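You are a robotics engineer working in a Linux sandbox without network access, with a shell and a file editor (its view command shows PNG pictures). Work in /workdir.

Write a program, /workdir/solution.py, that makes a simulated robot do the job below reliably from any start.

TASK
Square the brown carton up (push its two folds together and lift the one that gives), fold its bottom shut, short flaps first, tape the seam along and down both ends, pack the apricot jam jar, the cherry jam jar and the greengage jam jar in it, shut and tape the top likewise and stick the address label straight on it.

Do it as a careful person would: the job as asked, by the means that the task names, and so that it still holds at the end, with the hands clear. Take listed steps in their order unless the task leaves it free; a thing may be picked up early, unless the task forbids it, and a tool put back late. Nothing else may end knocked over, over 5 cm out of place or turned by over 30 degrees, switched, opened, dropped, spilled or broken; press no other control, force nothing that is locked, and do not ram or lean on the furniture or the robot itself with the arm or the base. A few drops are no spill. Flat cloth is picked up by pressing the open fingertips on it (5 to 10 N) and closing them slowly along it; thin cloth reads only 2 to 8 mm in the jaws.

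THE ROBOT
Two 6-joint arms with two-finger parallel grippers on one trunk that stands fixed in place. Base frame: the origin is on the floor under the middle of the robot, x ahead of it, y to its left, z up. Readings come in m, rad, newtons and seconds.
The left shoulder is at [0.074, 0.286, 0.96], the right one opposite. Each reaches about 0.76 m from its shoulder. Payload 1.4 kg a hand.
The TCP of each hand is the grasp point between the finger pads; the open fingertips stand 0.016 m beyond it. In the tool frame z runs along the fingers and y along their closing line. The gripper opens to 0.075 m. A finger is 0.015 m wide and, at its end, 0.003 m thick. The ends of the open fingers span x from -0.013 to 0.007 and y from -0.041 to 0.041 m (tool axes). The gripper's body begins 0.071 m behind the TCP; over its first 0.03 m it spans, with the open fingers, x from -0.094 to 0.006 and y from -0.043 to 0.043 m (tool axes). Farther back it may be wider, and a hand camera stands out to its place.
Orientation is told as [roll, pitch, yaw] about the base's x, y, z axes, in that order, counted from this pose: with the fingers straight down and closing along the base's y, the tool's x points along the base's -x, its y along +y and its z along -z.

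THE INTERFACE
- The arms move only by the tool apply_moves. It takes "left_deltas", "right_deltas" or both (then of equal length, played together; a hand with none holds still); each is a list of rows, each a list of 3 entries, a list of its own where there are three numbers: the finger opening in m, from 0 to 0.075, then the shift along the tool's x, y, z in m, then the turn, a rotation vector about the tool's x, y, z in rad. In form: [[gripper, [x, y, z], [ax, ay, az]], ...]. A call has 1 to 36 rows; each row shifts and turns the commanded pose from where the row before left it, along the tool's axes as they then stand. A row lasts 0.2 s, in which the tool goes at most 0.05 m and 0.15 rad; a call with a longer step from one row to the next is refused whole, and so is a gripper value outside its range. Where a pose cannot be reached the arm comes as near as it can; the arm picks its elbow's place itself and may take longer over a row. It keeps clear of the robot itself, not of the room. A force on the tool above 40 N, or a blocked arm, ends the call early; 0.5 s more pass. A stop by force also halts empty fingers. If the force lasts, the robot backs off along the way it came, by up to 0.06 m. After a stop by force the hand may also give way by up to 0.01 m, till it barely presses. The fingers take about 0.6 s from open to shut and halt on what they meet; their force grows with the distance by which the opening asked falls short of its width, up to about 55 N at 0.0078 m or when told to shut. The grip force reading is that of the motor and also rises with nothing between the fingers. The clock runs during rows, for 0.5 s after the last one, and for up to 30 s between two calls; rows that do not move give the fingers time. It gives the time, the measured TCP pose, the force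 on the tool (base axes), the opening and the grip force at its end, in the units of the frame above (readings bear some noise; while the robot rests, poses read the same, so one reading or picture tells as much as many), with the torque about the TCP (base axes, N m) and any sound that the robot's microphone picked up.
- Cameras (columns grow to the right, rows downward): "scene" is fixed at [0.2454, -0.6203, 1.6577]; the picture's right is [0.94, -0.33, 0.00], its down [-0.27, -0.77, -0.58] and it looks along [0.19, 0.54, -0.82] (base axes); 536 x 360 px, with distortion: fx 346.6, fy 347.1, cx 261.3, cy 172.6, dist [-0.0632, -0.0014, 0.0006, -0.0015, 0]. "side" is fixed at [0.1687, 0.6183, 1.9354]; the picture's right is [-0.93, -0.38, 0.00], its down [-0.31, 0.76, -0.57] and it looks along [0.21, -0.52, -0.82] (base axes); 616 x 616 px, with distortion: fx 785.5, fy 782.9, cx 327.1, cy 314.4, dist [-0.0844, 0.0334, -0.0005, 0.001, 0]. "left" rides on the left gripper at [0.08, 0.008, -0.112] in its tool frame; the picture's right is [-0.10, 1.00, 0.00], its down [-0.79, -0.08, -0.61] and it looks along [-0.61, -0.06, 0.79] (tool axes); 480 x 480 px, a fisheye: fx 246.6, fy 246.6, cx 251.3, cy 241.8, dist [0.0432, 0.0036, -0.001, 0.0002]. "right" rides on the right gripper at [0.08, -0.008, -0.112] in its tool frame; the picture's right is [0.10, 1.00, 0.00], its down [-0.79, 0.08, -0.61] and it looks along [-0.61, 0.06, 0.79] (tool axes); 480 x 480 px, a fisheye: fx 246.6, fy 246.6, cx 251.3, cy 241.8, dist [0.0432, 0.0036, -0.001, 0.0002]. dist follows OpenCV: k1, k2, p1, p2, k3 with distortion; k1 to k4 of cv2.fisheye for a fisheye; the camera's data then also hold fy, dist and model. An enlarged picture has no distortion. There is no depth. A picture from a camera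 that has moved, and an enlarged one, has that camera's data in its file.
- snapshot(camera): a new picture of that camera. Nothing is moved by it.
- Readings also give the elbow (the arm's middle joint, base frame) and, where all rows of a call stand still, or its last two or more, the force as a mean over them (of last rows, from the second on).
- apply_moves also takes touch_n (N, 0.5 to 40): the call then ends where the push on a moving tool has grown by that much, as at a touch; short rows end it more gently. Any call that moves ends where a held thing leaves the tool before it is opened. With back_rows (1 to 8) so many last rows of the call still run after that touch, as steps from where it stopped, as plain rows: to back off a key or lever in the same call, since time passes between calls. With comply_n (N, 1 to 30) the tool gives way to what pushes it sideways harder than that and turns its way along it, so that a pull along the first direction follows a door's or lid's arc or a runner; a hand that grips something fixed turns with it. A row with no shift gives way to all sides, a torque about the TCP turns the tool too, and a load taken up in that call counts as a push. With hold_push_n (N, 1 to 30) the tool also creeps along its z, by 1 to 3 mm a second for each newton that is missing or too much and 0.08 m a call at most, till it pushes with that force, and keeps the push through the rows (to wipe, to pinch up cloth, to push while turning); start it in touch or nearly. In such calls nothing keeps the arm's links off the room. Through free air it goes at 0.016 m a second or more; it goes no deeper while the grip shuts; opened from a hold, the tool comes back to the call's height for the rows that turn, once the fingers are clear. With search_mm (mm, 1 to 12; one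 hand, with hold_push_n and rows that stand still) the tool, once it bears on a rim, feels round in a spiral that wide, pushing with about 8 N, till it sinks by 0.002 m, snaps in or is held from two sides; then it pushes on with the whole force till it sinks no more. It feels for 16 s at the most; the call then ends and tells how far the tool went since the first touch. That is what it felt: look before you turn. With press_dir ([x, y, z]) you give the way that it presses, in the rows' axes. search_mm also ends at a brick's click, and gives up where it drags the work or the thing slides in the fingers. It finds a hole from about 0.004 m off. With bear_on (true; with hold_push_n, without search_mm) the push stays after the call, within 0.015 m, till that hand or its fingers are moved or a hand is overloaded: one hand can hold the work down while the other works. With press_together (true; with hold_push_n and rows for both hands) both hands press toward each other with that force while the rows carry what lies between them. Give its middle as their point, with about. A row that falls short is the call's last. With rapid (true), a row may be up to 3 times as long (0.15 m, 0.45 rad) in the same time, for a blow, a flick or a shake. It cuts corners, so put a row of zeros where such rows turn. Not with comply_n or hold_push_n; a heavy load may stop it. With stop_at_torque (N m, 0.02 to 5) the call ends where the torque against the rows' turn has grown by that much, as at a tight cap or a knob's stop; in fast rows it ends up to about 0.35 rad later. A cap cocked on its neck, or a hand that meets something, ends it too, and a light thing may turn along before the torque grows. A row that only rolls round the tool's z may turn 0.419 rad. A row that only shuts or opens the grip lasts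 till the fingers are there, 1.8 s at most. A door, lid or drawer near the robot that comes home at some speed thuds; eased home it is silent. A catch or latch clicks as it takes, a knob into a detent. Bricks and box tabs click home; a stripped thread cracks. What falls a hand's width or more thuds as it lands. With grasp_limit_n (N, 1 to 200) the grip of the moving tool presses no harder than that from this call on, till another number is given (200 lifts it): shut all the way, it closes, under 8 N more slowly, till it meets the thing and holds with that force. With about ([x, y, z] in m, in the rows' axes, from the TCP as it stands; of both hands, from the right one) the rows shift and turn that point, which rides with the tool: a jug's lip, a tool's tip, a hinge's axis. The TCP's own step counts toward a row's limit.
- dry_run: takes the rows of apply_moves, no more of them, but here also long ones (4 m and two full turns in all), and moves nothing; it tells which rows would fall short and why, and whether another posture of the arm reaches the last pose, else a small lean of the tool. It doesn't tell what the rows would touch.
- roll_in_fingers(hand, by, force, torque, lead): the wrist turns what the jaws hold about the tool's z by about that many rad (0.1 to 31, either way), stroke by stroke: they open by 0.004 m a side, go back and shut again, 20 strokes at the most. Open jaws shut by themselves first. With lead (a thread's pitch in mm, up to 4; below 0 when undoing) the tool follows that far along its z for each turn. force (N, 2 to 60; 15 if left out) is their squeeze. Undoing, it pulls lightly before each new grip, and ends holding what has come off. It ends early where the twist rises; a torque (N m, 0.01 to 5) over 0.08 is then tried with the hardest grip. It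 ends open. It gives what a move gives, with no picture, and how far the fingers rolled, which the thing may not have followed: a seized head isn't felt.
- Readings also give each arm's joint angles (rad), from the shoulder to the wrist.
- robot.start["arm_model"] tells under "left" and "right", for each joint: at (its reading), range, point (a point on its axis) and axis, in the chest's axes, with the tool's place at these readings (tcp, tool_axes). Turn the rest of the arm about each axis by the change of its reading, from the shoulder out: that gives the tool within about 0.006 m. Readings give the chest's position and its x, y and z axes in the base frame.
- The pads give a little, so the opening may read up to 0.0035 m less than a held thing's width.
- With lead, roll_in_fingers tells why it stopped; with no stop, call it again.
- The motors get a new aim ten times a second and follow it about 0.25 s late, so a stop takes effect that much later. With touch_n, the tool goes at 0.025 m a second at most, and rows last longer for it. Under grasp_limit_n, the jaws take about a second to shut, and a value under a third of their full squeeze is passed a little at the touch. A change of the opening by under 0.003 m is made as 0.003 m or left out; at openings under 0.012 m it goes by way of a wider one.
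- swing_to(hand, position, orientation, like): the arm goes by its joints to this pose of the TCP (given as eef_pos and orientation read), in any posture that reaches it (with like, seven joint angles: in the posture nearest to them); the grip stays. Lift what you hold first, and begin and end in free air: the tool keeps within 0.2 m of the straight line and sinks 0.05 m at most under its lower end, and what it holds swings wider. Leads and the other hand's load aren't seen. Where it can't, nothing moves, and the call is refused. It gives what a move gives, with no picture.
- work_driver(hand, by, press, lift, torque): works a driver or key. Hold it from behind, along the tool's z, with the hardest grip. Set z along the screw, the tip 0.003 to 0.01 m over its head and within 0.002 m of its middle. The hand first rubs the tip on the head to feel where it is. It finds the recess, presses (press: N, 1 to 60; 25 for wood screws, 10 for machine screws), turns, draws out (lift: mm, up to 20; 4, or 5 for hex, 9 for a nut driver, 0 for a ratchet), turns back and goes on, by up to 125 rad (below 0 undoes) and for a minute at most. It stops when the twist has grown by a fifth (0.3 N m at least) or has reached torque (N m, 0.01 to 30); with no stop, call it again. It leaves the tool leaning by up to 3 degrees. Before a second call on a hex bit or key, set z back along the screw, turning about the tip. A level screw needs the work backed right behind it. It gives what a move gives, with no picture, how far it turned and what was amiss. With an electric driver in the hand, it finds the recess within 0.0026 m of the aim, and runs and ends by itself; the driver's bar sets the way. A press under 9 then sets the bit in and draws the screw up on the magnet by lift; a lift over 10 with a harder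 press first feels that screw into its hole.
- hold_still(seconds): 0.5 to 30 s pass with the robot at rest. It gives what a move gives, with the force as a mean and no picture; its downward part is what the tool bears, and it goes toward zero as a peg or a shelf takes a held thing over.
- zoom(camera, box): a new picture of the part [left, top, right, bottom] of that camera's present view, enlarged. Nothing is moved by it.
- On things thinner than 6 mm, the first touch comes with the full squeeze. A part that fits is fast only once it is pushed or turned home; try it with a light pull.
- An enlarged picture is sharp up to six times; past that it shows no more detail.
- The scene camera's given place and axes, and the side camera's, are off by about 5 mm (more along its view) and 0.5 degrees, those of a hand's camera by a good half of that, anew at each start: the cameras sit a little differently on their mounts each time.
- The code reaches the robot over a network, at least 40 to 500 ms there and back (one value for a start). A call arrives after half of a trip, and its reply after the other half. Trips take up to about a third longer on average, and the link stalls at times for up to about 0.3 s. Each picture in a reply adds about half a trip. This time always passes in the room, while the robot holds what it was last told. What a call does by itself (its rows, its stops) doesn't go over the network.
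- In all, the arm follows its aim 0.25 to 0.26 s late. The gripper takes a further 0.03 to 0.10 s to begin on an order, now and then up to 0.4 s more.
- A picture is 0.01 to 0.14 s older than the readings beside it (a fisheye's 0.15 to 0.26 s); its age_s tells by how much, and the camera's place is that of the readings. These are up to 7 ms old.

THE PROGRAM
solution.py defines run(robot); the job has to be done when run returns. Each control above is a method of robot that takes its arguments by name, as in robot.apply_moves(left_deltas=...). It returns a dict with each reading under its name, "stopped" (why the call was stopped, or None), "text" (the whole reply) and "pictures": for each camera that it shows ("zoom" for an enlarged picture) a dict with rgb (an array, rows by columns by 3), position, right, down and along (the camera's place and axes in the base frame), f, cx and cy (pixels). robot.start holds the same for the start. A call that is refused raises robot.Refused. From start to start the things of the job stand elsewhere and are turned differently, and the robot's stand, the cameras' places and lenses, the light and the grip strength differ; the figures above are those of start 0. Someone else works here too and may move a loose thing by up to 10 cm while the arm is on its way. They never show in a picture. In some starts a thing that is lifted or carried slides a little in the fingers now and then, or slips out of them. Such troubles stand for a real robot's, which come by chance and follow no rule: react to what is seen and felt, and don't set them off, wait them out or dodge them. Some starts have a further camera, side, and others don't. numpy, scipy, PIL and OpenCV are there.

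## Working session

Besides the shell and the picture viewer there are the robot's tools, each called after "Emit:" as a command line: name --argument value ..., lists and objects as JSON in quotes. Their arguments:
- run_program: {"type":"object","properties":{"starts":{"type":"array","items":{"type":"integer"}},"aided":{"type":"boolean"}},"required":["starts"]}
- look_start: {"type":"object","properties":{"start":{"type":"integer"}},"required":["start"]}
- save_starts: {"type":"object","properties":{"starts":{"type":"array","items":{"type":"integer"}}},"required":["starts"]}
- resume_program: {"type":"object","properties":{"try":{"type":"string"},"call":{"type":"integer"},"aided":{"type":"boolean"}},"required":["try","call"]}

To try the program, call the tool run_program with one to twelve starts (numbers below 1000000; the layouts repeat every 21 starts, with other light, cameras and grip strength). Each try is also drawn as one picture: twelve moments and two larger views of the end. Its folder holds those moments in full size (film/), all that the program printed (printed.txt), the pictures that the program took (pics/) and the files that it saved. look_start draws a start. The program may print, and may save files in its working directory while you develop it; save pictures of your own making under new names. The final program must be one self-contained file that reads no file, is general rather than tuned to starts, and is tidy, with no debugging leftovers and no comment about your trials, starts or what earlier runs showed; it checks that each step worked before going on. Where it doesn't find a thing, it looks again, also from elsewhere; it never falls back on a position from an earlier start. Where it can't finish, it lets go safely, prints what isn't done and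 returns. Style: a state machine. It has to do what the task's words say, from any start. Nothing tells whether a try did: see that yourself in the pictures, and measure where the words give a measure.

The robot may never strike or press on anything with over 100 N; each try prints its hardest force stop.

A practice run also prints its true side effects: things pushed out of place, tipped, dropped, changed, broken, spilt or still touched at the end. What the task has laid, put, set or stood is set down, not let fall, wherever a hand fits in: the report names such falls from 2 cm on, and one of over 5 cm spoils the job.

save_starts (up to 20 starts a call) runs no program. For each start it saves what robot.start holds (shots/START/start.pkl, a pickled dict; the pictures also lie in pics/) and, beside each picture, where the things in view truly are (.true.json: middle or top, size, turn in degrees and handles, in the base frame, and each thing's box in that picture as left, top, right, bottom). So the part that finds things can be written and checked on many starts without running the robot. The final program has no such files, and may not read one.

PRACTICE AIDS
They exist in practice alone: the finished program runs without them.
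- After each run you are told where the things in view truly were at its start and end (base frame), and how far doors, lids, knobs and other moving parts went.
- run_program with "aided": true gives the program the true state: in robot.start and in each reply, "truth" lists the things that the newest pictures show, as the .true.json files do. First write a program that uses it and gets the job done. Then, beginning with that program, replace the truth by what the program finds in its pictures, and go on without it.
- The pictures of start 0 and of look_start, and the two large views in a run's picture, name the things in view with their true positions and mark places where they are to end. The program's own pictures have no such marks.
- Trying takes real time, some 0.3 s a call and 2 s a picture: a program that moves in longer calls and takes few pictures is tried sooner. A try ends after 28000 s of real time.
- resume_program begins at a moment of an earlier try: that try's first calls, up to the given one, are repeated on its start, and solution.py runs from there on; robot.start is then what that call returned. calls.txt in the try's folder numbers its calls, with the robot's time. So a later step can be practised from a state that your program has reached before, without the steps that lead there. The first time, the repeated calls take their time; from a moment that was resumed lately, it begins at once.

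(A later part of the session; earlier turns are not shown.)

```bash
cd /workdir/dev; cat kin.py motion.py shapes.py main.py
```

```text
import math, time
import numpy as np
import cv2
from scipy.spatial.transform import Rotation as Rot

def vec(*a): return np.array(a, float)
def unit(v):
    v = np.asarray(v, float); return v / (np.linalg.norm(v) + 1e-12)
def norm(v): return float(np.linalg.norm(v))
def rotv(v): return Rot.from_rotvec(v).as_matrix()
def logr(R): return Rot.from_matrix(R).as_rotvec()
def rx(a): return rotv([a, 0, 0])
def ry(a): return rotv([0, a, 0])
def rz(a): return rotv([0, 0, a])
rad = math.radians
deg = math.degrees
X, Y, Z = np.eye(3)
DOWN = np.diag([-1., 1, -1])
def from_rpy(o): return Rot.from_euler('xyz', o).as_matrix() @ DOWN
def to_rpy(R): return Rot.from_matrix(R @ DOWN).as_euler('xyz')
def frame(z, x=None, y=None):
    z = unit(z)
    if x is not None:
        x = unit(np.asarray(x, float) - np.dot(x, z) * z); y = np.cross(z, x)
    else:
        y = unit(np.asarray(y, float) - np.dot(y, z) * z); x = np.cross(y, z)
    return np.column_stack([x, y, z])

BASE = {'left': vec(.06, .3, .96), 'right': vec(.06, -.3, .96)}
LO = vec(-2.58, -1.535, .035, -1.535, .035, -2.059)
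HI = vec(3.01, 2.059, 3.054, 1.535, 3.106, 2.059)
UP, FORE, BEND, L4, L5, OFF = .264, .2523, .2403, .074, .167, .044
def ik(hand, p, R):
    sg = 1 if hand == 'right' else -1
    w = p - OFF * R[:, 0] - L5 * R[:, 2] - BASE[hand]
    az = math.atan2(w[1], w[0])
    f, l = vec(math.cos(az), math.sin(az), 0), vec(-math.sin(az), math.cos(az), 0)
    z = R[:, 2]
    pitch = math.atan2(z @ f, z[2]) % (2 * math.pi)
    side = math.asin(np.clip(z @ l, -1, 1))
    a5 = -math.cos(pitch) * f + math.sin(pitch) * Z
    roll = math.atan2(np.cross(-a5, R[:, 0]) @ z, -a5 @ R[:, 0])
    r, h = w @ f - .02 - L4 * math.sin(pitch), w[2] - L4 * math.cos(pitch)
    d = math.hypot(r, h)
    c = (d * d - UP * UP - FORE * FORE) / (2 * UP * FORE)
    e = math.acos(np.clip(c, -1, 1))
    q2 = math.atan2(r, h) - math.atan2(FORE * math.sin(e), UP + FORE * math.cos(e))
    q3 = e + BEND
    q = vec(sg * az, q2, q3, pitch - q2 - q3, math.pi / 2 - sg * side, sg * roll)
    return q, UP + FORE - d
HAND_BALLS = np.array([[-.08, -.029, -.086, .022], [-.08, .029, -.086, .022], [-.008, -.029, -.086, .022], [-.008, .029, -.086, .022],
                       [-.07, -.05, -.06, .026], [-.07, .05, -.06, .026], [.08, 0, -.112, .025], [-.044, 0, -.115, .034],
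                       [-.044, 0, -.167, .036]])
def trunk_gap(p, R):
    balls = p + HAND_BALLS[:, :3] @ R.T
    chest = np.hypot(np.maximum(balls[:, 0] - .162, 0), np.maximum(balls[:, 2] - .852, 0))
    post = np.hypot(np.maximum(np.hypot(balls[:, 0] - .06, np.abs(balls[:, 1]) - .3) - .057, 0), np.maximum(balls[:, 2] - .99, 0))
    return np.min(np.minimum(chest, post) - HAND_BALLS[:, 3])
def margin(hand, p, R):
    q, slack = ik(hand, p, R)
    return min(np.min(q - LO), np.min(HI - q), slack * 8, trunk_gap(p, R) * 8)
ARM_BALLS = np.array([
    [0, -7, 0, 5, 9], [0, -4, 34, -16, 21], [0, -4, -34, -16, 21], [0, -78, 45, -65, 19], [0, -78, -45, -65, 19], [0, -10, 36, -60, 27],
    [0, -10, -36, -60, 27], [0, -60, 0, -92, 37], [0, 86, 0, -122, 14], [0, 25, 0, -124, 12], [0, -44, 0, -161, 34],
    [1, 0, 0, -67, 48], [1, 16, 0, -36, 30], [1, -51, 0, -33, 33], [1, 20, 0, 5, 22], [1, -71, 0, -1, 33],
    [2, 0, 0, 0, 46], [2, -7, 0, -66, 43], [2, -4, 0, -121, 34], [2, -5, 0, -189, 48], [2, 10, 0, -254, 57]])
def arm_gap(left, right):
    """The room between the two arms at these poses, the hands' room from each other left out."""
    link, centres = ARM_BALLS[:, 0], []
    for hand, (p, R) in ('left', left), ('right', right):
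        _, elbow, knuckle, wrist = fk(hand, ik(hand, p, R)[0])[2]
        side = np.cross(Z, wrist - BASE[hand])
        origins = np.array([p, wrist, knuckle])
        axes = np.array([R, frame(wrist - knuckle, y=side), frame(knuckle - elbow, y=side)])
        centres.append(origins[link] + np.einsum('nij,nj->ni', axes[link], ARM_BALLS[:, 1:4] / 1000))
    gaps = np.linalg.norm(centres[0][:, None] - centres[1], axis=2) - (ARM_BALLS[:, 4:] + ARM_BALLS[:, 4]) / 1000
    in_hand = np.arange(len(link)) < 10
    return gaps[~(in_hand[:, None] & in_hand)].min()
def fk(hand, q):
    sg = 1 if hand == 'right' else -1
    az = sg * q[0]
    f, l = vec(math.cos(az), math.sin(az), 0), vec(-math.sin(az), math.cos(az), 0)
    d = lambda a: math.sin(a) * f + math.cos(a) * Z
    sh = BASE[hand] + .02 * f
    el = sh + UP * d(q[1]); j4 = el + FORE * d(q[1] + q[2] - BEND)
    pitch = q[1] + q[2] + q[3]
    w = j4 + L4 * d(pitch)
    side = -sg * (q[4] - math.pi / 2)
    z = math.cos(side) * d(pitch) + math.sin(side) * l
    a5 = -math.cos(pitch) * f + math.sin(pitch) * Z
    R = frame(z, x=rotv(z * sg * q[5]) @ -a5)
    return w + L5 * z + OFF * R[:, 0], R, [sh, el, j4, w]
def jacobian(hand, q, point):
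    """How a point that rides with the tool moves with each joint."""
    p, R, _ = fk(hand, q)
    local = R.T @ (point - p)
    cols = []
    for e in np.eye(6) * 1e-4:
        p2, R2, _ = fk(hand, q + e)
        cols.append((p2 + R2 @ local - point) / 1e-4)
    return np.column_stack(cols)
def project(cam, P):
    P = np.asarray(P, float); d = P - cam['position']
    x, y, z = d @ cam['right'], d @ cam['down'], d @ cam['along']
    k = cam.get('dist')
    if cam.get('model') == 'fisheye':
        r = np.hypot(x, y) + 1e-12; t = np.arctan2(r, z); t2 = t * t
        s = t * (1 + t2 * (k[0] + t2 * (k[1] + t2 * (k[2] + t2 * k[3])))) / r
        u, v = x * s, y * s
    else:
        u, v = x / z, y / z
        if k is not None:
            r2 = u * u + v * v; s = 1 + r2 * (k[0] + r2 * (k[1] + r2 * k[4]))
            u, v = u * s + 2 * k[2] * u * v + k[3] * (r2 + 2 * u * u), v * s + k[2] * (r2 + 2 * v * v) + 2 * k[3] * u * v
    return np.stack([cam['cx'] + cam['f'] * u, cam['cy'] + cam.get('fy', cam['f']) * v], -1)

HANDS = ('left', 'right')
DEAD_BAND = vec(.007, .021, .017, .018, .017, .014)
SAG = vec(0, 0, .003, 0, 0, 0)
STIFFNESS = vec(80, 80, 80, 10, 10, 10)
MOST_LEAD = .098
TIP = vec(-.003, 0, .016)
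NONE = np.zeros(3)


class Aim:
    """Where a point of the tool is to be, how the tool is turned, and the force it is to exert there."""
    def __init__(self, p, R, grip=None, force=NONE, point=NONE, by_joints=False):
        self.p, self.R, self.grip = np.array(p, float), R, grip
        self.force, self.point, self.by_joints = np.array(force, float), np.array(point, float), by_joints

    @property
    def tcp(self):
        return self.p - self.R @ self.point

    def at(self, point):
        return self.tcp + self.R @ point

    def but(self, shift=NONE, **changes):
        fields = dict(p=self.p, R=self.R, grip=self.grip, force=self.force, point=self.point)
        if 'point' in changes:
            fields['p'] = self.at(changes['point'])
        fields.update(changes)
        fields['p'] = fields['p'] + shift
        return Aim(**fields)

    def toward(self, other, t, hand):
        force = self.force + (other.force - self.force) * t
        grip = self.grip if other.grip is None else other.grip
        if other.by_joints:
            q0, q1 = ik(hand, self.tcp, self.R)[0], ik(hand, other.tcp, other.R)[0]
            p, R, _ = fk(hand, q0 + (q1 - q0) * t)
            return Aim(p + R @ other.point, R, grip, force, other.point)
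        p0 = self.at(other.point)
        return Aim(p0 + (other.p - p0) * t, self.R @ rotv(logr(self.R.T @ other.R) * t), grip, force, other.point)


class Arm:
    """Turns aims into commands that make up for the joints' friction and softness."""
    def __init__(self, hand, reading):
        self.hand = hand
        self.read(reading)
        self.aim = Aim(self.p, self.R, min(self.width, .075))
        self.sent = (self.p, self.R)
        self.q_aim = self.q
        self.lag, self.trim = np.zeros(6), np.zeros(6)
        self.load = None

    def read(self, reading):
        self.p, self.R = vec(*reading[self.hand + '_eef_pos']), from_rpy(reading[self.hand + '_orientation'])
        self.force, self.width = vec(*reading[self.hand + '_contact_force']), reading[self.hand + '_grip_width']
        self.q = ik(self.hand, self.p, self.R)[0]

    def at(self, point):
        return self.p + self.R @ point

    def miss(self):
        return self.at(self.aim.point) - self.aim.p

    def command(self, aim):
        q = ik(self.hand, aim.tcp, aim.R)[0]
        self.lag = np.clip(self.lag + (q - self.q_aim) / .003, -1, 1)
        self.aim, self.q_aim = aim, q
        torque = np.zeros(6)
        if aim.force.any():
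            torque += jacobian(self.hand, q, aim.p).T @ aim.force
        if self.load is not None:
            weight, centre = self.load
            torque += jacobian(self.hand, q, aim.at(centre)).T @ (Z * weight)
        lead = DEAD_BAND * self.lag - SAG + self.trim + torque / STIFFNESS
        lead *= min(1, MOST_LEAD / (norm(fk(self.hand, q + lead)[0] - aim.tcp) + 1e-6))
        return fk(self.hand, np.clip(q + lead, SEND_LO, SEND_HI))[:2]

    def row_to(self, pose, grip):
        (p0, R0), self.sent = self.sent, pose
        return [float(np.clip(grip, 0, .075)), (R0.T @ (pose[0] - p0)).tolist(), logr(R0.T @ pose[1]).tolist()]

    def rebase(self, poses, why):
        """After a stop the command is the measured pose, or lies on the path as far along as the tool got."""
        best = None
        if 'measured' in why:
            best, poses = (0, (self.p, self.R)), []
        for (p0, R0), (p1, R1) in zip(poses, poses[1:]):
            for t in np.linspace(0, 1, 11):
                p, R = p0 + (p1 - p0) * t, R0 @ rotv(logr(R0.T @ R1) * t)
                miss = norm(p - self.p) + .1 * norm(logr(R.T @ self.R))
                if best is None or miss < best[0]:
                    best = miss, (p, R)
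        self.sent = best[1]
        self.aim, self.q_aim = Aim(self.p, self.R, self.aim.grip), self.q


SEND_LO, SEND_HI = LO + vec(.01, .01, .3, .008, .01, .01), HI - .008


class Body:
    """Both arms."""
    def __init__(self, robot):
        self.robot = robot
        self.arms = {hand: Arm(hand, robot.start) for hand in HANDS}
        self.left, self.right = self.arms['left'], self.arms['right']
        self.heard = ''

    def call(self, name, **args):
        reply = getattr(self.robot, name)(**args)
        if 'left_eef_pos' in reply:
            for arm in self.arms.values():
                arm.read(reply)
        return reply

    def move(self, speed=.18, rest=0, options=None, **ways):
        """Plays lists of aims, both hands in step; tells why the robot stopped, if it did."""
        ways = {hand: [way] if isinstance(way, Aim) else list(way) for hand, way in ways.items() if way is not None}
        count = max(len(way) for way in ways.values())
        knots = {hand: [self.arms[hand].aim] for hand in ways}
        lengths = []
        for k in range(count):
            length = 0.
            for hand, way in ways.items():
                a = knots[hand][-1]
                goal = way[min(k, len(way) - 1)]
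                b = goal.but(grip=a.grip if goal.grip is None else goal.grip, by_joints=goal.by_joints)
                knots[hand].append(b)
                middle = a.toward(b, .5, hand)
                length = max(length, norm(middle.tcp - a.tcp) + norm(b.tcp - middle.tcp), norm(logr(a.R.T @ b.R)) / 3.3,
                             norm(b.force - a.force) / 300, .02 * speed if b.grip != a.grip else 0)
            lengths.append(max(length, 1e-4))
        marks = np.concatenate([[0], np.cumsum(lengths)])
        rows = max(1, math.ceil(marks[-1] / (.2 * speed) + .7))
        pace = np.minimum(1, .55 * np.minimum(np.arange(1, rows + 1), np.arange(rows, 0, -1) * .8))
        poses = {hand: [self.arms[hand].sent] for hand in ways}
        grips = {hand: [] for hand in ways}
        for s in list(np.cumsum(pace) / pace.sum() * marks[-1]) + [marks[-1]] * rest:
            k = min(int(np.searchsorted(marks, s - 1e-9)), count) - 1
            t = min(1., (s - marks[k]) / lengths[k])
            aims = {hand: knots[hand][k].toward(knots[hand][k + 1], t, hand) for hand in ways}
            new = {hand: self.arms[hand].command(aims[hand]) for hand in ways}
            old = {hand: poses[hand][-1] for hand in ways}
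            parts = max(1, *(math.ceil(max(norm(new[h][0] - old[h][0]) / .0495, norm(logr(old[h][1].T @ new[h][1])) / .149)) for h in ways))
            for hand in ways:
                (p0, R0), (p1, R1) = old[hand], new[hand]
                for i in range(1, parts + 1):
                    poses[hand].append((p0 + (p1 - p0) * i / parts, R0 @ rotv(logr(R0.T @ R1) * i / parts)))
                    grips[hand].append(aims[hand].grip)
        total = len(next(iter(grips.values())))
        size = math.ceil(total / math.ceil(total / 36))
        for first in range(0, total, size):
            args = {hand + '_deltas': [self.arms[hand].row_to(pose, grip) for pose, grip in
                                       zip(poses[hand][first + 1:first + size + 1], grips[hand][first:])] for hand in ways}
            reply = self.call('apply_moves', **args, **(options or {}))
            if reply['stopped']:
                for hand in HANDS if 'measured' in reply['stopped'] else ways:
                    self.arms[hand].rebase(poses.get(hand, [])[first:first + size + 1], reply['stopped'])
                return reply['stopped']
            if 'out of reach' in reply['text']:
                for hand in ways:
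                    if hand + ' hand out of reach' in reply['text']:
                        self.arms[hand].rebase([], 'measured')
                return 'out of reach'
        return None

    def swing(self, hand, aim):
        """Goes by the joints through free air; this also puts the command on a known pose."""
        arm = self.arms[hand]
        arm.trim = np.zeros(6)
        p, R = arm.command(aim.but(grip=arm.aim.grip))
        self.call('swing_to', hand=hand, position=p.tolist(), orientation=to_rpy(R).tolist())
        arm.sent = (p, R)

    def settle(self, *hands, tries=2, within=.002):
        """Trims the commands until the hands, in free air, read as aimed."""
        for _ in range(tries):
            off = [self.arms[hand] for hand in hands
                   if norm(self.arms[hand].at(self.arms[hand].aim.point) - self.arms[hand].aim.p) > within
                   or norm(logr(self.arms[hand].R.T @ self.arms[hand].aim.R)) > 6 * within]
            if not off:
                return
            for arm in off:
                error = arm.q_aim - arm.q
                big = np.abs(error) > .003
                turned = big & (error * arm.lag < 0)
                arm.trim += np.where(big & (turned | (np.abs(arm.lag) > .9)), .8 * error, 0)
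                arm.lag = np.where(big, np.sign(error), arm.lag)
            self.move(rest=1, **{arm.hand: arm.aim for arm in off})


TABLE = .74
LONG, WIDE, FLAP = .105, .075, .076
SEAM_ON_FLAPS, SEAM_ON_BOTTOM = .174, .103
WORK_YAW = rad(-30)


class Flat:
    """The flat carton: s runs from its left fold to its right one, d from its middle toward the robot."""
    def __init__(self, fold, yaw):
        self.fold, self.yaw = vec(fold[0], fold[1], TABLE), yaw
        self.Q = rz(yaw)
        self.e, self.n = -self.Q[:, 1], -self.Q[:, 0]

    def at(self, s, d, z=0.):
        return self.fold + self.e * s + self.n * d + Z * z


class Box:
    """The standing carton: s runs along the seam away from the robot, t to the left of it, h up from the seam."""
    def __init__(self, centre, yaw, seam, skew=0.):
        self.centre, self.yaw, self.seam, self.skew = vec(centre[0], centre[1], TABLE), yaw, seam, skew
        self.Q = rz(yaw)
        self.e, self.w = self.Q[:, 0], self.Q[:, 1]

    def at(self, s, t, h=0.):
        return self.centre + self.e * s + self.w * t + Z * (self.seam + h)

    def way(self, s, t, h):
        return self.Q @ vec(s, t, h)

    def flap(self, s, t, angle):
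        """The flap on the side (s, t), folded in by that many degrees: its hinge, the way up it, and its outward normal."""
        side, a = self.way(s, t, 0), rad(angle)
        hinge = self.at(s * (LONG - .002), t * (WIDE - .002), -.008 if s else -.004)
        return hinge, Z * math.cos(a) - side * math.sin(a), side * math.cos(a) + Z * math.sin(a)


def pad(opening, side):
    """The end of one finger's pad, in the tool's axes."""
    return vec(-.003, side * opening / 2, .016)


def first_in_reach(options, aims_of, least=.08):
    """The first option whose aims keep the joints off their ends, else the one that comes nearest to that."""
    best = None
    for option in options:
        room = min(margin(hand, aim.tcp, aim.R) for hand, aim in aims_of(option))
        if room >= least:
            return option
        if best is None or room > best[0]:
            best = room, option
    return best[1]


def leaning(hand, aim, axis, least=0.):
    """The aim with the tool turned about that axis, by the least angle that brings it well into reach."""
    aims = [aim.but(R=rotv(axis * angle) @ aim.R) for angle in np.arange(least, 1.2, .025)]
    return first_in_reach(aims, lambda option: [(hand, option)])


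class Trouble(Exception):
    """A step that could not be done."""
```

```bash
cd /workdir/dev; cat job1.py job2.py
```

```text
SKEW, HELD_AT = .1, .235
ROLLER, GUN_LOAD = vec(.1965, .0333, -.004), (4., vec(.09, -.02, 0))


class Job(Body):
    def __init__(self, robot):
        super().__init__(robot)
        self.attempts = {}
        self.end, self.seam = 'bottom', SEAM_ON_FLAPS

    def attempt(self, what, most):
        """Counts the attempts at a step, from 0, and gives up after the last."""
        count = self.attempts[what] = self.attempts.get(what, -1) + 1
        if count >= most:
            raise Trouble('could not ' + what)
        return count

    def park(self, *hands):
        aims = {hand: Aim(vec(.24, .46 if hand == 'left' else -.46, 1.02), DOWN, by_joints=True) for hand in hands}
        self.move(speed=.3, **aims)

    def picture(self, camera):
        picture = self.call('snapshot', camera=camera)['pictures'][camera]
        return unblocked(picture, [(arm.p, arm.R, arm.width) for arm in self.arms.values()])

    def survey(self):
        self.find_scene()
        return 'pry'

    def pry(self):
        """Slides a finger under the upper bottom flap of the flat carton, against the other hand, and pinches it."""
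        attempt = self.attempt('open the flat carton', 6)
        flat = self.find_flat()
        opening, tip = .06, vec(-.003, .033, .016)
        push = unit(-flat.n - flat.e * .48)

        def hook(s, d, z, tilt, force=NONE):
            return Aim(flat.at(s, d, z), flat.Q @ rz(SKEW) @ ry(-tilt) @ rz(math.pi / 2) @ DOWN, opening, force, tip)

        def pin(z, force=NONE):
            return Aim(flat.at(.125, -.105, z), rz(-.6) @ ry(-.8) @ rz(1.25) @ DOWN, 0, force, TIP)

        low = first_in_reach(np.arange(.95, .6, -.05), lambda tilt: [('right', hook(.275, .146, -.005, tilt))])
        self.move(left=[pin(.13).but(by_joints=True), pin(.04)],
                  right=[hook(.265, .13, .15, low).but(by_joints=True), hook(.265, .1, .03, low)], speed=.25)
        self.settle('left', 'right')
        self.move(left=pin(.008, -Z * 2), right=hook(.265, .1, .006, low, -Z * 2), speed=.05)
        self.show('down')
        level = self.right.at(tip)[2] - .005 + (0, -.003, .003, 0, -.006, .006)[attempt] - TABLE
        self.move(left=pin(.008, -Z * 6), right=[hook(.27, .11, level + .022, low), hook(.275, .146, level + .016, low),
                                                     hook(.275, .144, level, low)], speed=.07)
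        self.settle('right', within=.0015)
        self.show('hover')
        for s, d, z, tilt, force in (.26, .11, -.002, low, 0), (.26, .11, .012, low + .05, 1.2), (.258, .102, .07, 1.02, 2), \
                                    (.248, .079, .06, 1.02, 3.2):
            stopped = self.move(right=hook(s, d, level + z, tilt, push * force + Z * (z > .01) * .5),
                                left=pin(.008, -Z * 6 - push * force / 2), speed=.05)
            self.show('in', 'right'); self.depth()
            if stopped:
                break
        else:
            self.move(right=self.right.aim.but(point=TIP, grip=0, shift=self.right.R[:, 1] * .03), rest=3)
            self.depth(); self.angles(); self.show('shut')
            if .001 < self.right.width < .0055:
                return 'square'
        self.move(left=pin(.06), right=[hook(.26, .09, .025, low), hook(.26, .14, .025, low), hook(.26, .14, .12, low)], speed=.08)
        self.park(*HANDS)
        return 'pry'

    def hanging(self, place, yaw, tilt):
        """The right hand with the carton hanging from it, and the carton's axes: along, up its flaps, across."""
        Q = rz(yaw) @ ry(math.pi / 2 - tilt)
        aim = Aim(place, Q @ rz(SKEW) @ ry(-math.pi / 2) @ rz(math.pi / 2) @ DOWN, 0, point=TIP)
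        return aim, Q @ -Y, Q @ -X, Q @ Z

    def square(self):
        """Lifts the carton by its flap and pushes the free fold toward the held one, well past square."""
        place = vec(.42, self.spot.centre[1] + .04, 1.02)

        def door(angle, force, gap=.007, yaw=.35):
            hold, e, d, w = self.hanging(place, yaw, tilt)
            a = rad(angle)
            along, out = -math.cos(a) * e - math.sin(a) * w, math.cos(a) * w - math.sin(a) * e
            touch = place - e * (HELD_AT - .15) - d * .06 + w * .008 + along * .12 + out * gap
            lean = np.interp(angle, [0, 70], [.3, 1.1])
            return dict(left=Aim(touch, frame(-d - lean * out, x=along), 0, -out * force, TIP),
                        right=hold.but(point=hold.R.T @ (touch - hold.tcp), force=out * force * .9))

        tilt = .45
        for tilt in np.arange(.45, .8, .05):
            if all(margin(hand, aim.tcp, aim.R) > .08 for angle in (0, 60, 130) for hand, aim in door(angle, 0).items()):
                break
        held = self.right.aim.but(force=NONE, p=self.right.at(TIP))
        start = door(0, 0, .045)
        self.move(left=self.left.aim.but(vec(-.02, .05, .12), force=NONE), right=held.but(vec(-.01, .02, .05)), speed=.12)
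        aside = start['left'].but(Z * .05, R=ry(-.25) @ start['left'].R)
        self.move(left=aside.but(Y * .1, by_joints=True), speed=.25)
        self.move(right=[self.hanging(place + vec(-.01, 0, -.07), .3, .9)[0], self.hanging(place, .35, tilt)[0]], speed=.15)
        self.move(left=[aside, start['left']], right=start['right'], speed=.15)
        self.angles('hang')
        for angles in [(2, 1), (20, 3.5), (40, 3.5), (60, 3), (80, 2.5), (100, 2), (116, 2), (134, 2)],:
            way = [door(*step) for step in angles]
            self.move(speed=.1, rest=12, **{hand: [aims[hand] for aims in way] for hand in HANDS})
            self.angles('door')
        way = [door(100, 0), door(70, 0, .03)]
        self.move(speed=.12, **{hand: [aims[hand] for aims in way] for hand in HANDS})
        return 'stand'

    def stand(self):
        """Sets the carton down on its top flaps, on one edge first, and eases it over onto the other."""
        box = self.spot
        yaw = box.yaw + math.pi / 2

        def grip_at(tilt):
            return box.centre + box.e * (HELD_AT - .255) + box.w * (.074 - .206 * math.sin(tilt) + .148 * math.cos(tilt) - .148) \
                + Z * (.206 * math.cos(tilt) + .148 * math.sin(tilt))

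        tilt = first_in_reach(np.arange(.2, .52, .03), lambda t: [('right', self.hanging(grip_at(t) + Z * .01, yaw, t)[0])], .04)
        down = self.hanging(grip_at(tilt), yaw, tilt)[0]
        self.move(left=self.left.aim.but(vec(0, .12, .05), force=NONE), speed=.2)
        self.park('left')
        self.move(right=[self.hanging(down.p + Z * .035, yaw, tilt + .1)[0], down.but(Z * .003)], speed=.13)
        self.show('down', 'right'); self.angles(f'tilt {tilt:.2f}')
        opening = .035
        finger = pad(opening, np.sign(down.R[:, 1] @ box.w))
        way = [Aim(grip_at(tilt * k) + Z * .012 * (1 - k) + box.w * .008 * (1 - k), self.hanging(NONE, yaw, tilt + .35 * (1 - k))[0].R,
                   opening, point=finger) for k in (.7, .35, 0)]
        self.move(right=down.but(Z * .003, grip=.012), rest=1)
        self.move(right=way, speed=.1)
        self.angles('eased')
        self.move(right=[way[-1].but(Z * .055 + box.w * .005, R=rotv(box.e * .12) @ way[-1].R), way[-1].but(Z * .095 - box.w * .06, R=rotv(box.e * .12) @ way[-1].R)], speed=.12)
        self.park('right')
        self.look('stands', box.at(0, 0, -.05))
        return 'fold_short'

    def fold_short(self):
        """Each hand pushes one short flap in; the right one's open fingers end up holding both."""
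        self.attempt('fold the short flaps of the ' + self.end, 3)
        box = self.box = self.find_box()
        offset = np.clip(box.skew * .15, 0, .03)

        def near(angle, force, gap=.004):
            hinge, up, out = box.flap(-1, 0, angle)
            R = frame(rotv(-box.w * np.interp(angle, [0, 45, 90], [.2, .35, 1.1])) @ -Z, x=-box.w)
            opening, t = (.036, -.003 - offset) if angle < 80 else (.014, -.035)
            return Aim(hinge + box.way(box.skew * t, t, 0) + up * .052 + out * gap, R, opening, -out * force, pad(opening, 1))

        def far(angle, force, gap=.004):
            hinge, up, out = box.flap(1, 0, angle)
            aim = Aim(hinge - box.w * .003 + up * .065 + out * gap, frame(-Z, x=-box.w), .075, -out * force, pad(.075, -1) + X * .005)
            return leaning('right', aim, box.e, .3)

        left, right = near(0, 0, .014), far(0, 0, .014)
        self.move(left=[leaning('left', left.but(box.way(-.01, 0, .06)), -box.w).but(by_joints=True), left],
                  right=[leaning('right', right.but(box.way(0, -.01, .05)), box.e).but(by_joints=True), right], speed=.25)
        self.settle(*HANDS)
        self.move(left=[near(0, .5), near(6, 2)], right=[far(0, .5), far(6, 2)], speed=.08)
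        force = 3.
        for a, b in (15, 13), (30, 26), (48, 40):
            for _ in range(3):
                self.move(left=near(a, force), right=far(b, force), speed=.08)
                self.show(f'{a} {force:.1f}'); self.angles()
                lag = (self.right.miss() - self.left.miss()) @ box.e / 2
                force = np.clip(force + lag * 100, 2, 7)
                if lag < .009:
                    break
        self.move(left=[near(72, 3.5), near(92, 3.5), near(98, 3.5), near(98, 3.5)],
                  right=[far(50, 3), far(60, 3), far(78, 3), far(98, 3)], speed=.08)
        self.show('in'); self.angles()
        away = self.left.aim.but(force=NONE)
        self.move(left=[away.but(box.way(-.015, 0, .015)), away.but(box.way(-.08, 0, .06))], right=self.right.aim.but(force=-Z * 6), speed=.1)
        self.show('held'); self.angles()
        return 'fold_long'

    def fold_long(self):
        """The left hand pinches each long flap by its corner and turns it in, so that it takes a set."""
        box = self.box

        def pinch(side, angle, grip=0, back=0., weight=0.):
            hinge, up, out = box.flap(0, side, angle)
            R = frame(box.e * math.sin(lean) - up * math.cos(lean), x=-up)
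            return Aim(hinge - box.e * .075 + up * .042 + out * .002 - R[:, 2] * back, R, grip, -Z * weight, TIP)

        def press(t, h, force):
            return leaning('right', Aim(box.at(.01, t, h), frame(-Z, x=-box.w), .075, -Z * force, TIP + X * .008), box.e, .3)

        for side in 1, -1:
            for lean in np.arange(1.3, .9, -.05):
                if all(margin('left', aim.tcp, aim.R) > .06 for aim in (pinch(side, 0, back=.05), pinch(side, 72), pinch(side, 42, back=.05))):
                    break
            print('lean', lean)
            self.move(left=pinch(side, 0, .03, .05), speed=.15)
            self.settle('left')
            self.move(left=pinch(side, 0, .03), speed=.08)
            self.move(left=pinch(side, 0), rest=3)
            self.show('shut', 'left'); self.angles()
            if not MOCK and self.left.width < .001: return None
            self.move(left=[pinch(side, angle, weight=4) for angle in (5, 20, 36)], speed=.08)
            self.show('36', 'left'); self.angles()
            if side == 1:
                self.move(right=[press(-.012, .02, 0), press(-.02, .06, 0)], speed=.12)
            self.move(left=[pinch(side, angle, weight=4) for angle in (54, 72)], speed=.08, rest=0 if side == 1 else 15)
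            self.show('72', 'left'); self.angles()
            if side == 1:
                self.move(right=[press(.012, .05, 0), press(.022, .018, 2), press(.022, .018, 7)], left=pinch(side, 72, weight=1), speed=.08)
                self.move(left=pinch(side, 72, .012), rest=1)
                self.move(left=pinch(side, 72, .012, .05), speed=.1)
                self.move(left=pinch(side, 30, .03, .07).but(Z * .02), right=press(.02, 0, 9), speed=.1)
                self.show('flat', 'right'); self.look('flat', box.at(0, 0, 0), .4)
        self.move(left=[pinch(-1, 56, weight=2), pinch(-1, 42)], speed=.1)
        self.move(left=pinch(-1, 42, .016), rest=1)
        self.move(left=pinch(-1, 42, .016, .05), right=[press(.02, .02, 3), press(.025, .045, 0), press(.01, .1, 0)], speed=.1)
        self.move(left=self.left.aim.but(box.way(0, .03, .06)))
        self.park(*HANDS)
        return 'fetch_gun'

    def fetch_gun(self):
        """Picks the tape gun up by its handle."""
        self.attempt('pick up the tape gun for the ' + self.end, 3)
        self.box = self.find_box()

        def handle(place, yaw):
            aim = Aim(vec(place[0], place[1], TABLE + .025), frame(-Z, x=rz(yaw) @ X), .06)
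            return leaning('right', aim, aim.R[:, 0], .2)

        grip = handle(*locate_gun(self.picture('scene'), vec(.66, -.26), (.6, .4), .002)[1:])
        self.move(right=[leaning('right', grip.but(vec(-.07, 0, .13)), -Y).but(by_joints=True),
                         leaning('right', grip.but(grip.R[:, 2] * -.07), -Y)], speed=.25)
        self.settle('right')
        if not MOCK:
            score, place, yaw = locate_gun(self.picture('right'), grip.p, (.36, .24), .001)
            print('gun', score, place, deg(yaw), 'coarse', grip.p)
            grip = handle(place, yaw)
        self.gun_grip = grip
        self.move(right=grip.but(grip.R[:, 2] * -.04), speed=.1)
        self.move(right=grip, speed=.07)
        self.move(right=grip.but(grip=0), rest=5)
        self.show('shut', 'right')
        self.right.load = GUN_LOAD
        self.move(right=leaning('right', grip.but(vec(-.05, 0, .1), grip=0), -Y), speed=.1)
        self.look('gun', grip.p, .45); print(self.T.get('red tape gun'))
        return 'tape'

    def roller(self, s, h, lean, force=NONE):
        """The right hand with the gun's roller over the seam's line and its handle leaning that many degrees ahead."""
        R = rz(self.box.yaw + math.pi / 2) @ rx(-rad(lean)) @ np.column_stack([-Z, Y, X])
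        return Aim(self.box.at(s, 0, h), R, 0, force, ROLLER)

    def tape(self):
        """The left hand holds the long flaps shut while the gun goes up the far end, along the seam and down the near end."""
        box = self.box

        def hold(opening, h, force):
            R = frame(rotv(-box.w * .4) @ -Z, x=-box.e)
            return Aim(box.at(-.085, 0, h), R, opening, force, TIP + X * .008)

        gun = self.roller
        self.move(left=[hold(.075, .1, NONE).but(by_joints=True), hold(.075, .062, NONE)],
                  right=[gun(.16, 0, -10).but(-box.w * .04, by_joints=True), gun(.14, -.07, -10)], speed=.2)
        self.settle(*HANDS)
        self.look('ready', box.at(0, 0, 0), .5); self.mark('ready')
        for opening, h, force in (.075, .045, 0), (.06, .035, 3), (.045, .02, 8), (.04, 0, 15), (.04, 0, 20):
            self.move(left=hold(opening, h, -Z * force), speed=.06)
            self.show('hold', 'left'); self.angles()
        for s, h, lean, push, down in (.121, -.075, -10, 1, 0), (.117, -.045, -10, 6, 0), (.117, -.007, -10, 6, 0), (.117, .007, -5, 3, 0), \
                                      (.085, .012, 0, 2, 4), (.035, .012, -5, 1.2, 6):
            self.move(right=gun(s, h, lean, -box.e * push - Z * down), left=hold(.04, 0, box.e * push - Z * 20), speed=.05)
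            self.show('gun', 'right'); self.angles()
        self.look('top', box.at(0, 0, 0), .5)
        return 'tape2'

    def tape2(self):
        box, gun = self.box, self.roller

        def steady(t, h, force=NONE):
            R = frame(rotv(-box.e * .6) @ -Z, x=-box.e)
            return leaning('left', Aim(box.at(-.015, t, h), R, .05, force, pad(.05, -1)), -box.w, .4)

        lifted = self.left.aim.but(box.way(-.02, 0, .03), force=NONE)
        self.move(left=[self.left.aim.but(force=-Z * 3), lifted, lifted.but(box.way(0, .07, .01), R=rotv(-box.e * .5) @ lifted.R), steady(.07, .035), steady(.055, .015)], speed=.15)
        self.move(left=[steady(.055, 0, -Z * 3), steady(.055, 0, -Z * 12)], speed=.06)
        self.show('steady'); self.look('steady', box.at(0, 0, 0), .5)
        trim = np.zeros(3)

        def roll(s, h, lean, push, down):
            aim = gun(s, h, lean, -box.e * push - Z * down)
            self.move(right=aim.but(trim), left=steady(.055, 0, box.e * push * .6 - Z * 12), speed=.05)
            miss = self.right.at(ROLLER) - aim.p
            trim[:] = np.clip(trim - .6 * sum(way * (miss @ way) for way in (box.w, box.e if h > 0 else Z)), -.02, .02)
            print('gun', s, h, lean, 'miss', np.round(box.Q.T @ miss * 1e3), 'trim', np.round(box.Q.T @ trim * 1e3), 'lean err %.1f' % deg(logr(self.right.R @ aim.R.T) @ -box.w), box.Q.T @ self.right.force)
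            return self.right.at(ROLLER)[2]

        for step in (-.01, .012, 10, 1.2, 6), (-.05, .012, 35, 1.2, 6), (-.075, .012, 54, 1.2, 5), (-.097, .012, 54, 1.2, 4):
            level = roll(*step)
        for s in np.arange(-.108, -.15, -.007):
            if roll(s, .004, 54, 1.2, 3) < level - .012:
                break
        trim[:] = box.w * (trim @ box.w)
        for step in (-.119, -.012, 54, -3, 1.2), (-.117, -.03, 54, -4.5, 1.2), (-.117, -.058, 54, -4.5, 1.2), (-.117, -.058, 38, -3, 0), \
                    (-.117, -.058, 24, -2, 0):
            roll(*step)
        self.look('cut', box.at(-.1, 0, 0), .5, 'scene')
        self.move(right=[gun(-.135, -.05, 24), gun(-.14, .04, 15), gun(-.1, .06, 0).but(-box.w * .05)],
                  left=[steady(.055, 0, -Z * 8), steady(.06, .02), steady(.09, .05).but(box.e * -.03)], speed=.12)
        self.park('left')
        return 'return_gun'

    def return_gun(self):
        """Lays the gun down where it was."""
        grip = self.gun_grip.but(grip=0)
        over = leaning('right', grip.but(vec(-.06, 0, .14)), -Y)
        self.move(right=self.roller(.16, .06, 0).but(-self.box.w * .08, by_joints=True), speed=.2)
        self.move(right=[over.but(by_joints=True), leaning('right', grip.but(Z * .03), -Y)], speed=.2)
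        self.move(right=grip.but(Z * .004), speed=.05)
        self.right.load = None
        self.move(right=grip, speed=.05)
        self.show('laid', 'right')
        self.move(right=grip.but(grip=.05), rest=2)
        self.move(right=[grip.but(grip.R[:, 2] * -.05, grip=.05), over.but(grip=.05)], speed=.12)
        self.park('right')
        self.look('gunback', grip.p, .45); print(self.T.get('red tape gun'))
        self.look('taped', self.box.at(0, 0, -.03), .35, 'scene'); self.move(left=Aim(self.box.at(-.17, 0, .05), frame(self.box.way(1, 0, -1), x=-Z), .075, by_joints=True)); self.picture('left'); self.park('left')
        return 'turn_over' if self.end == 'bottom' else 'label'
```

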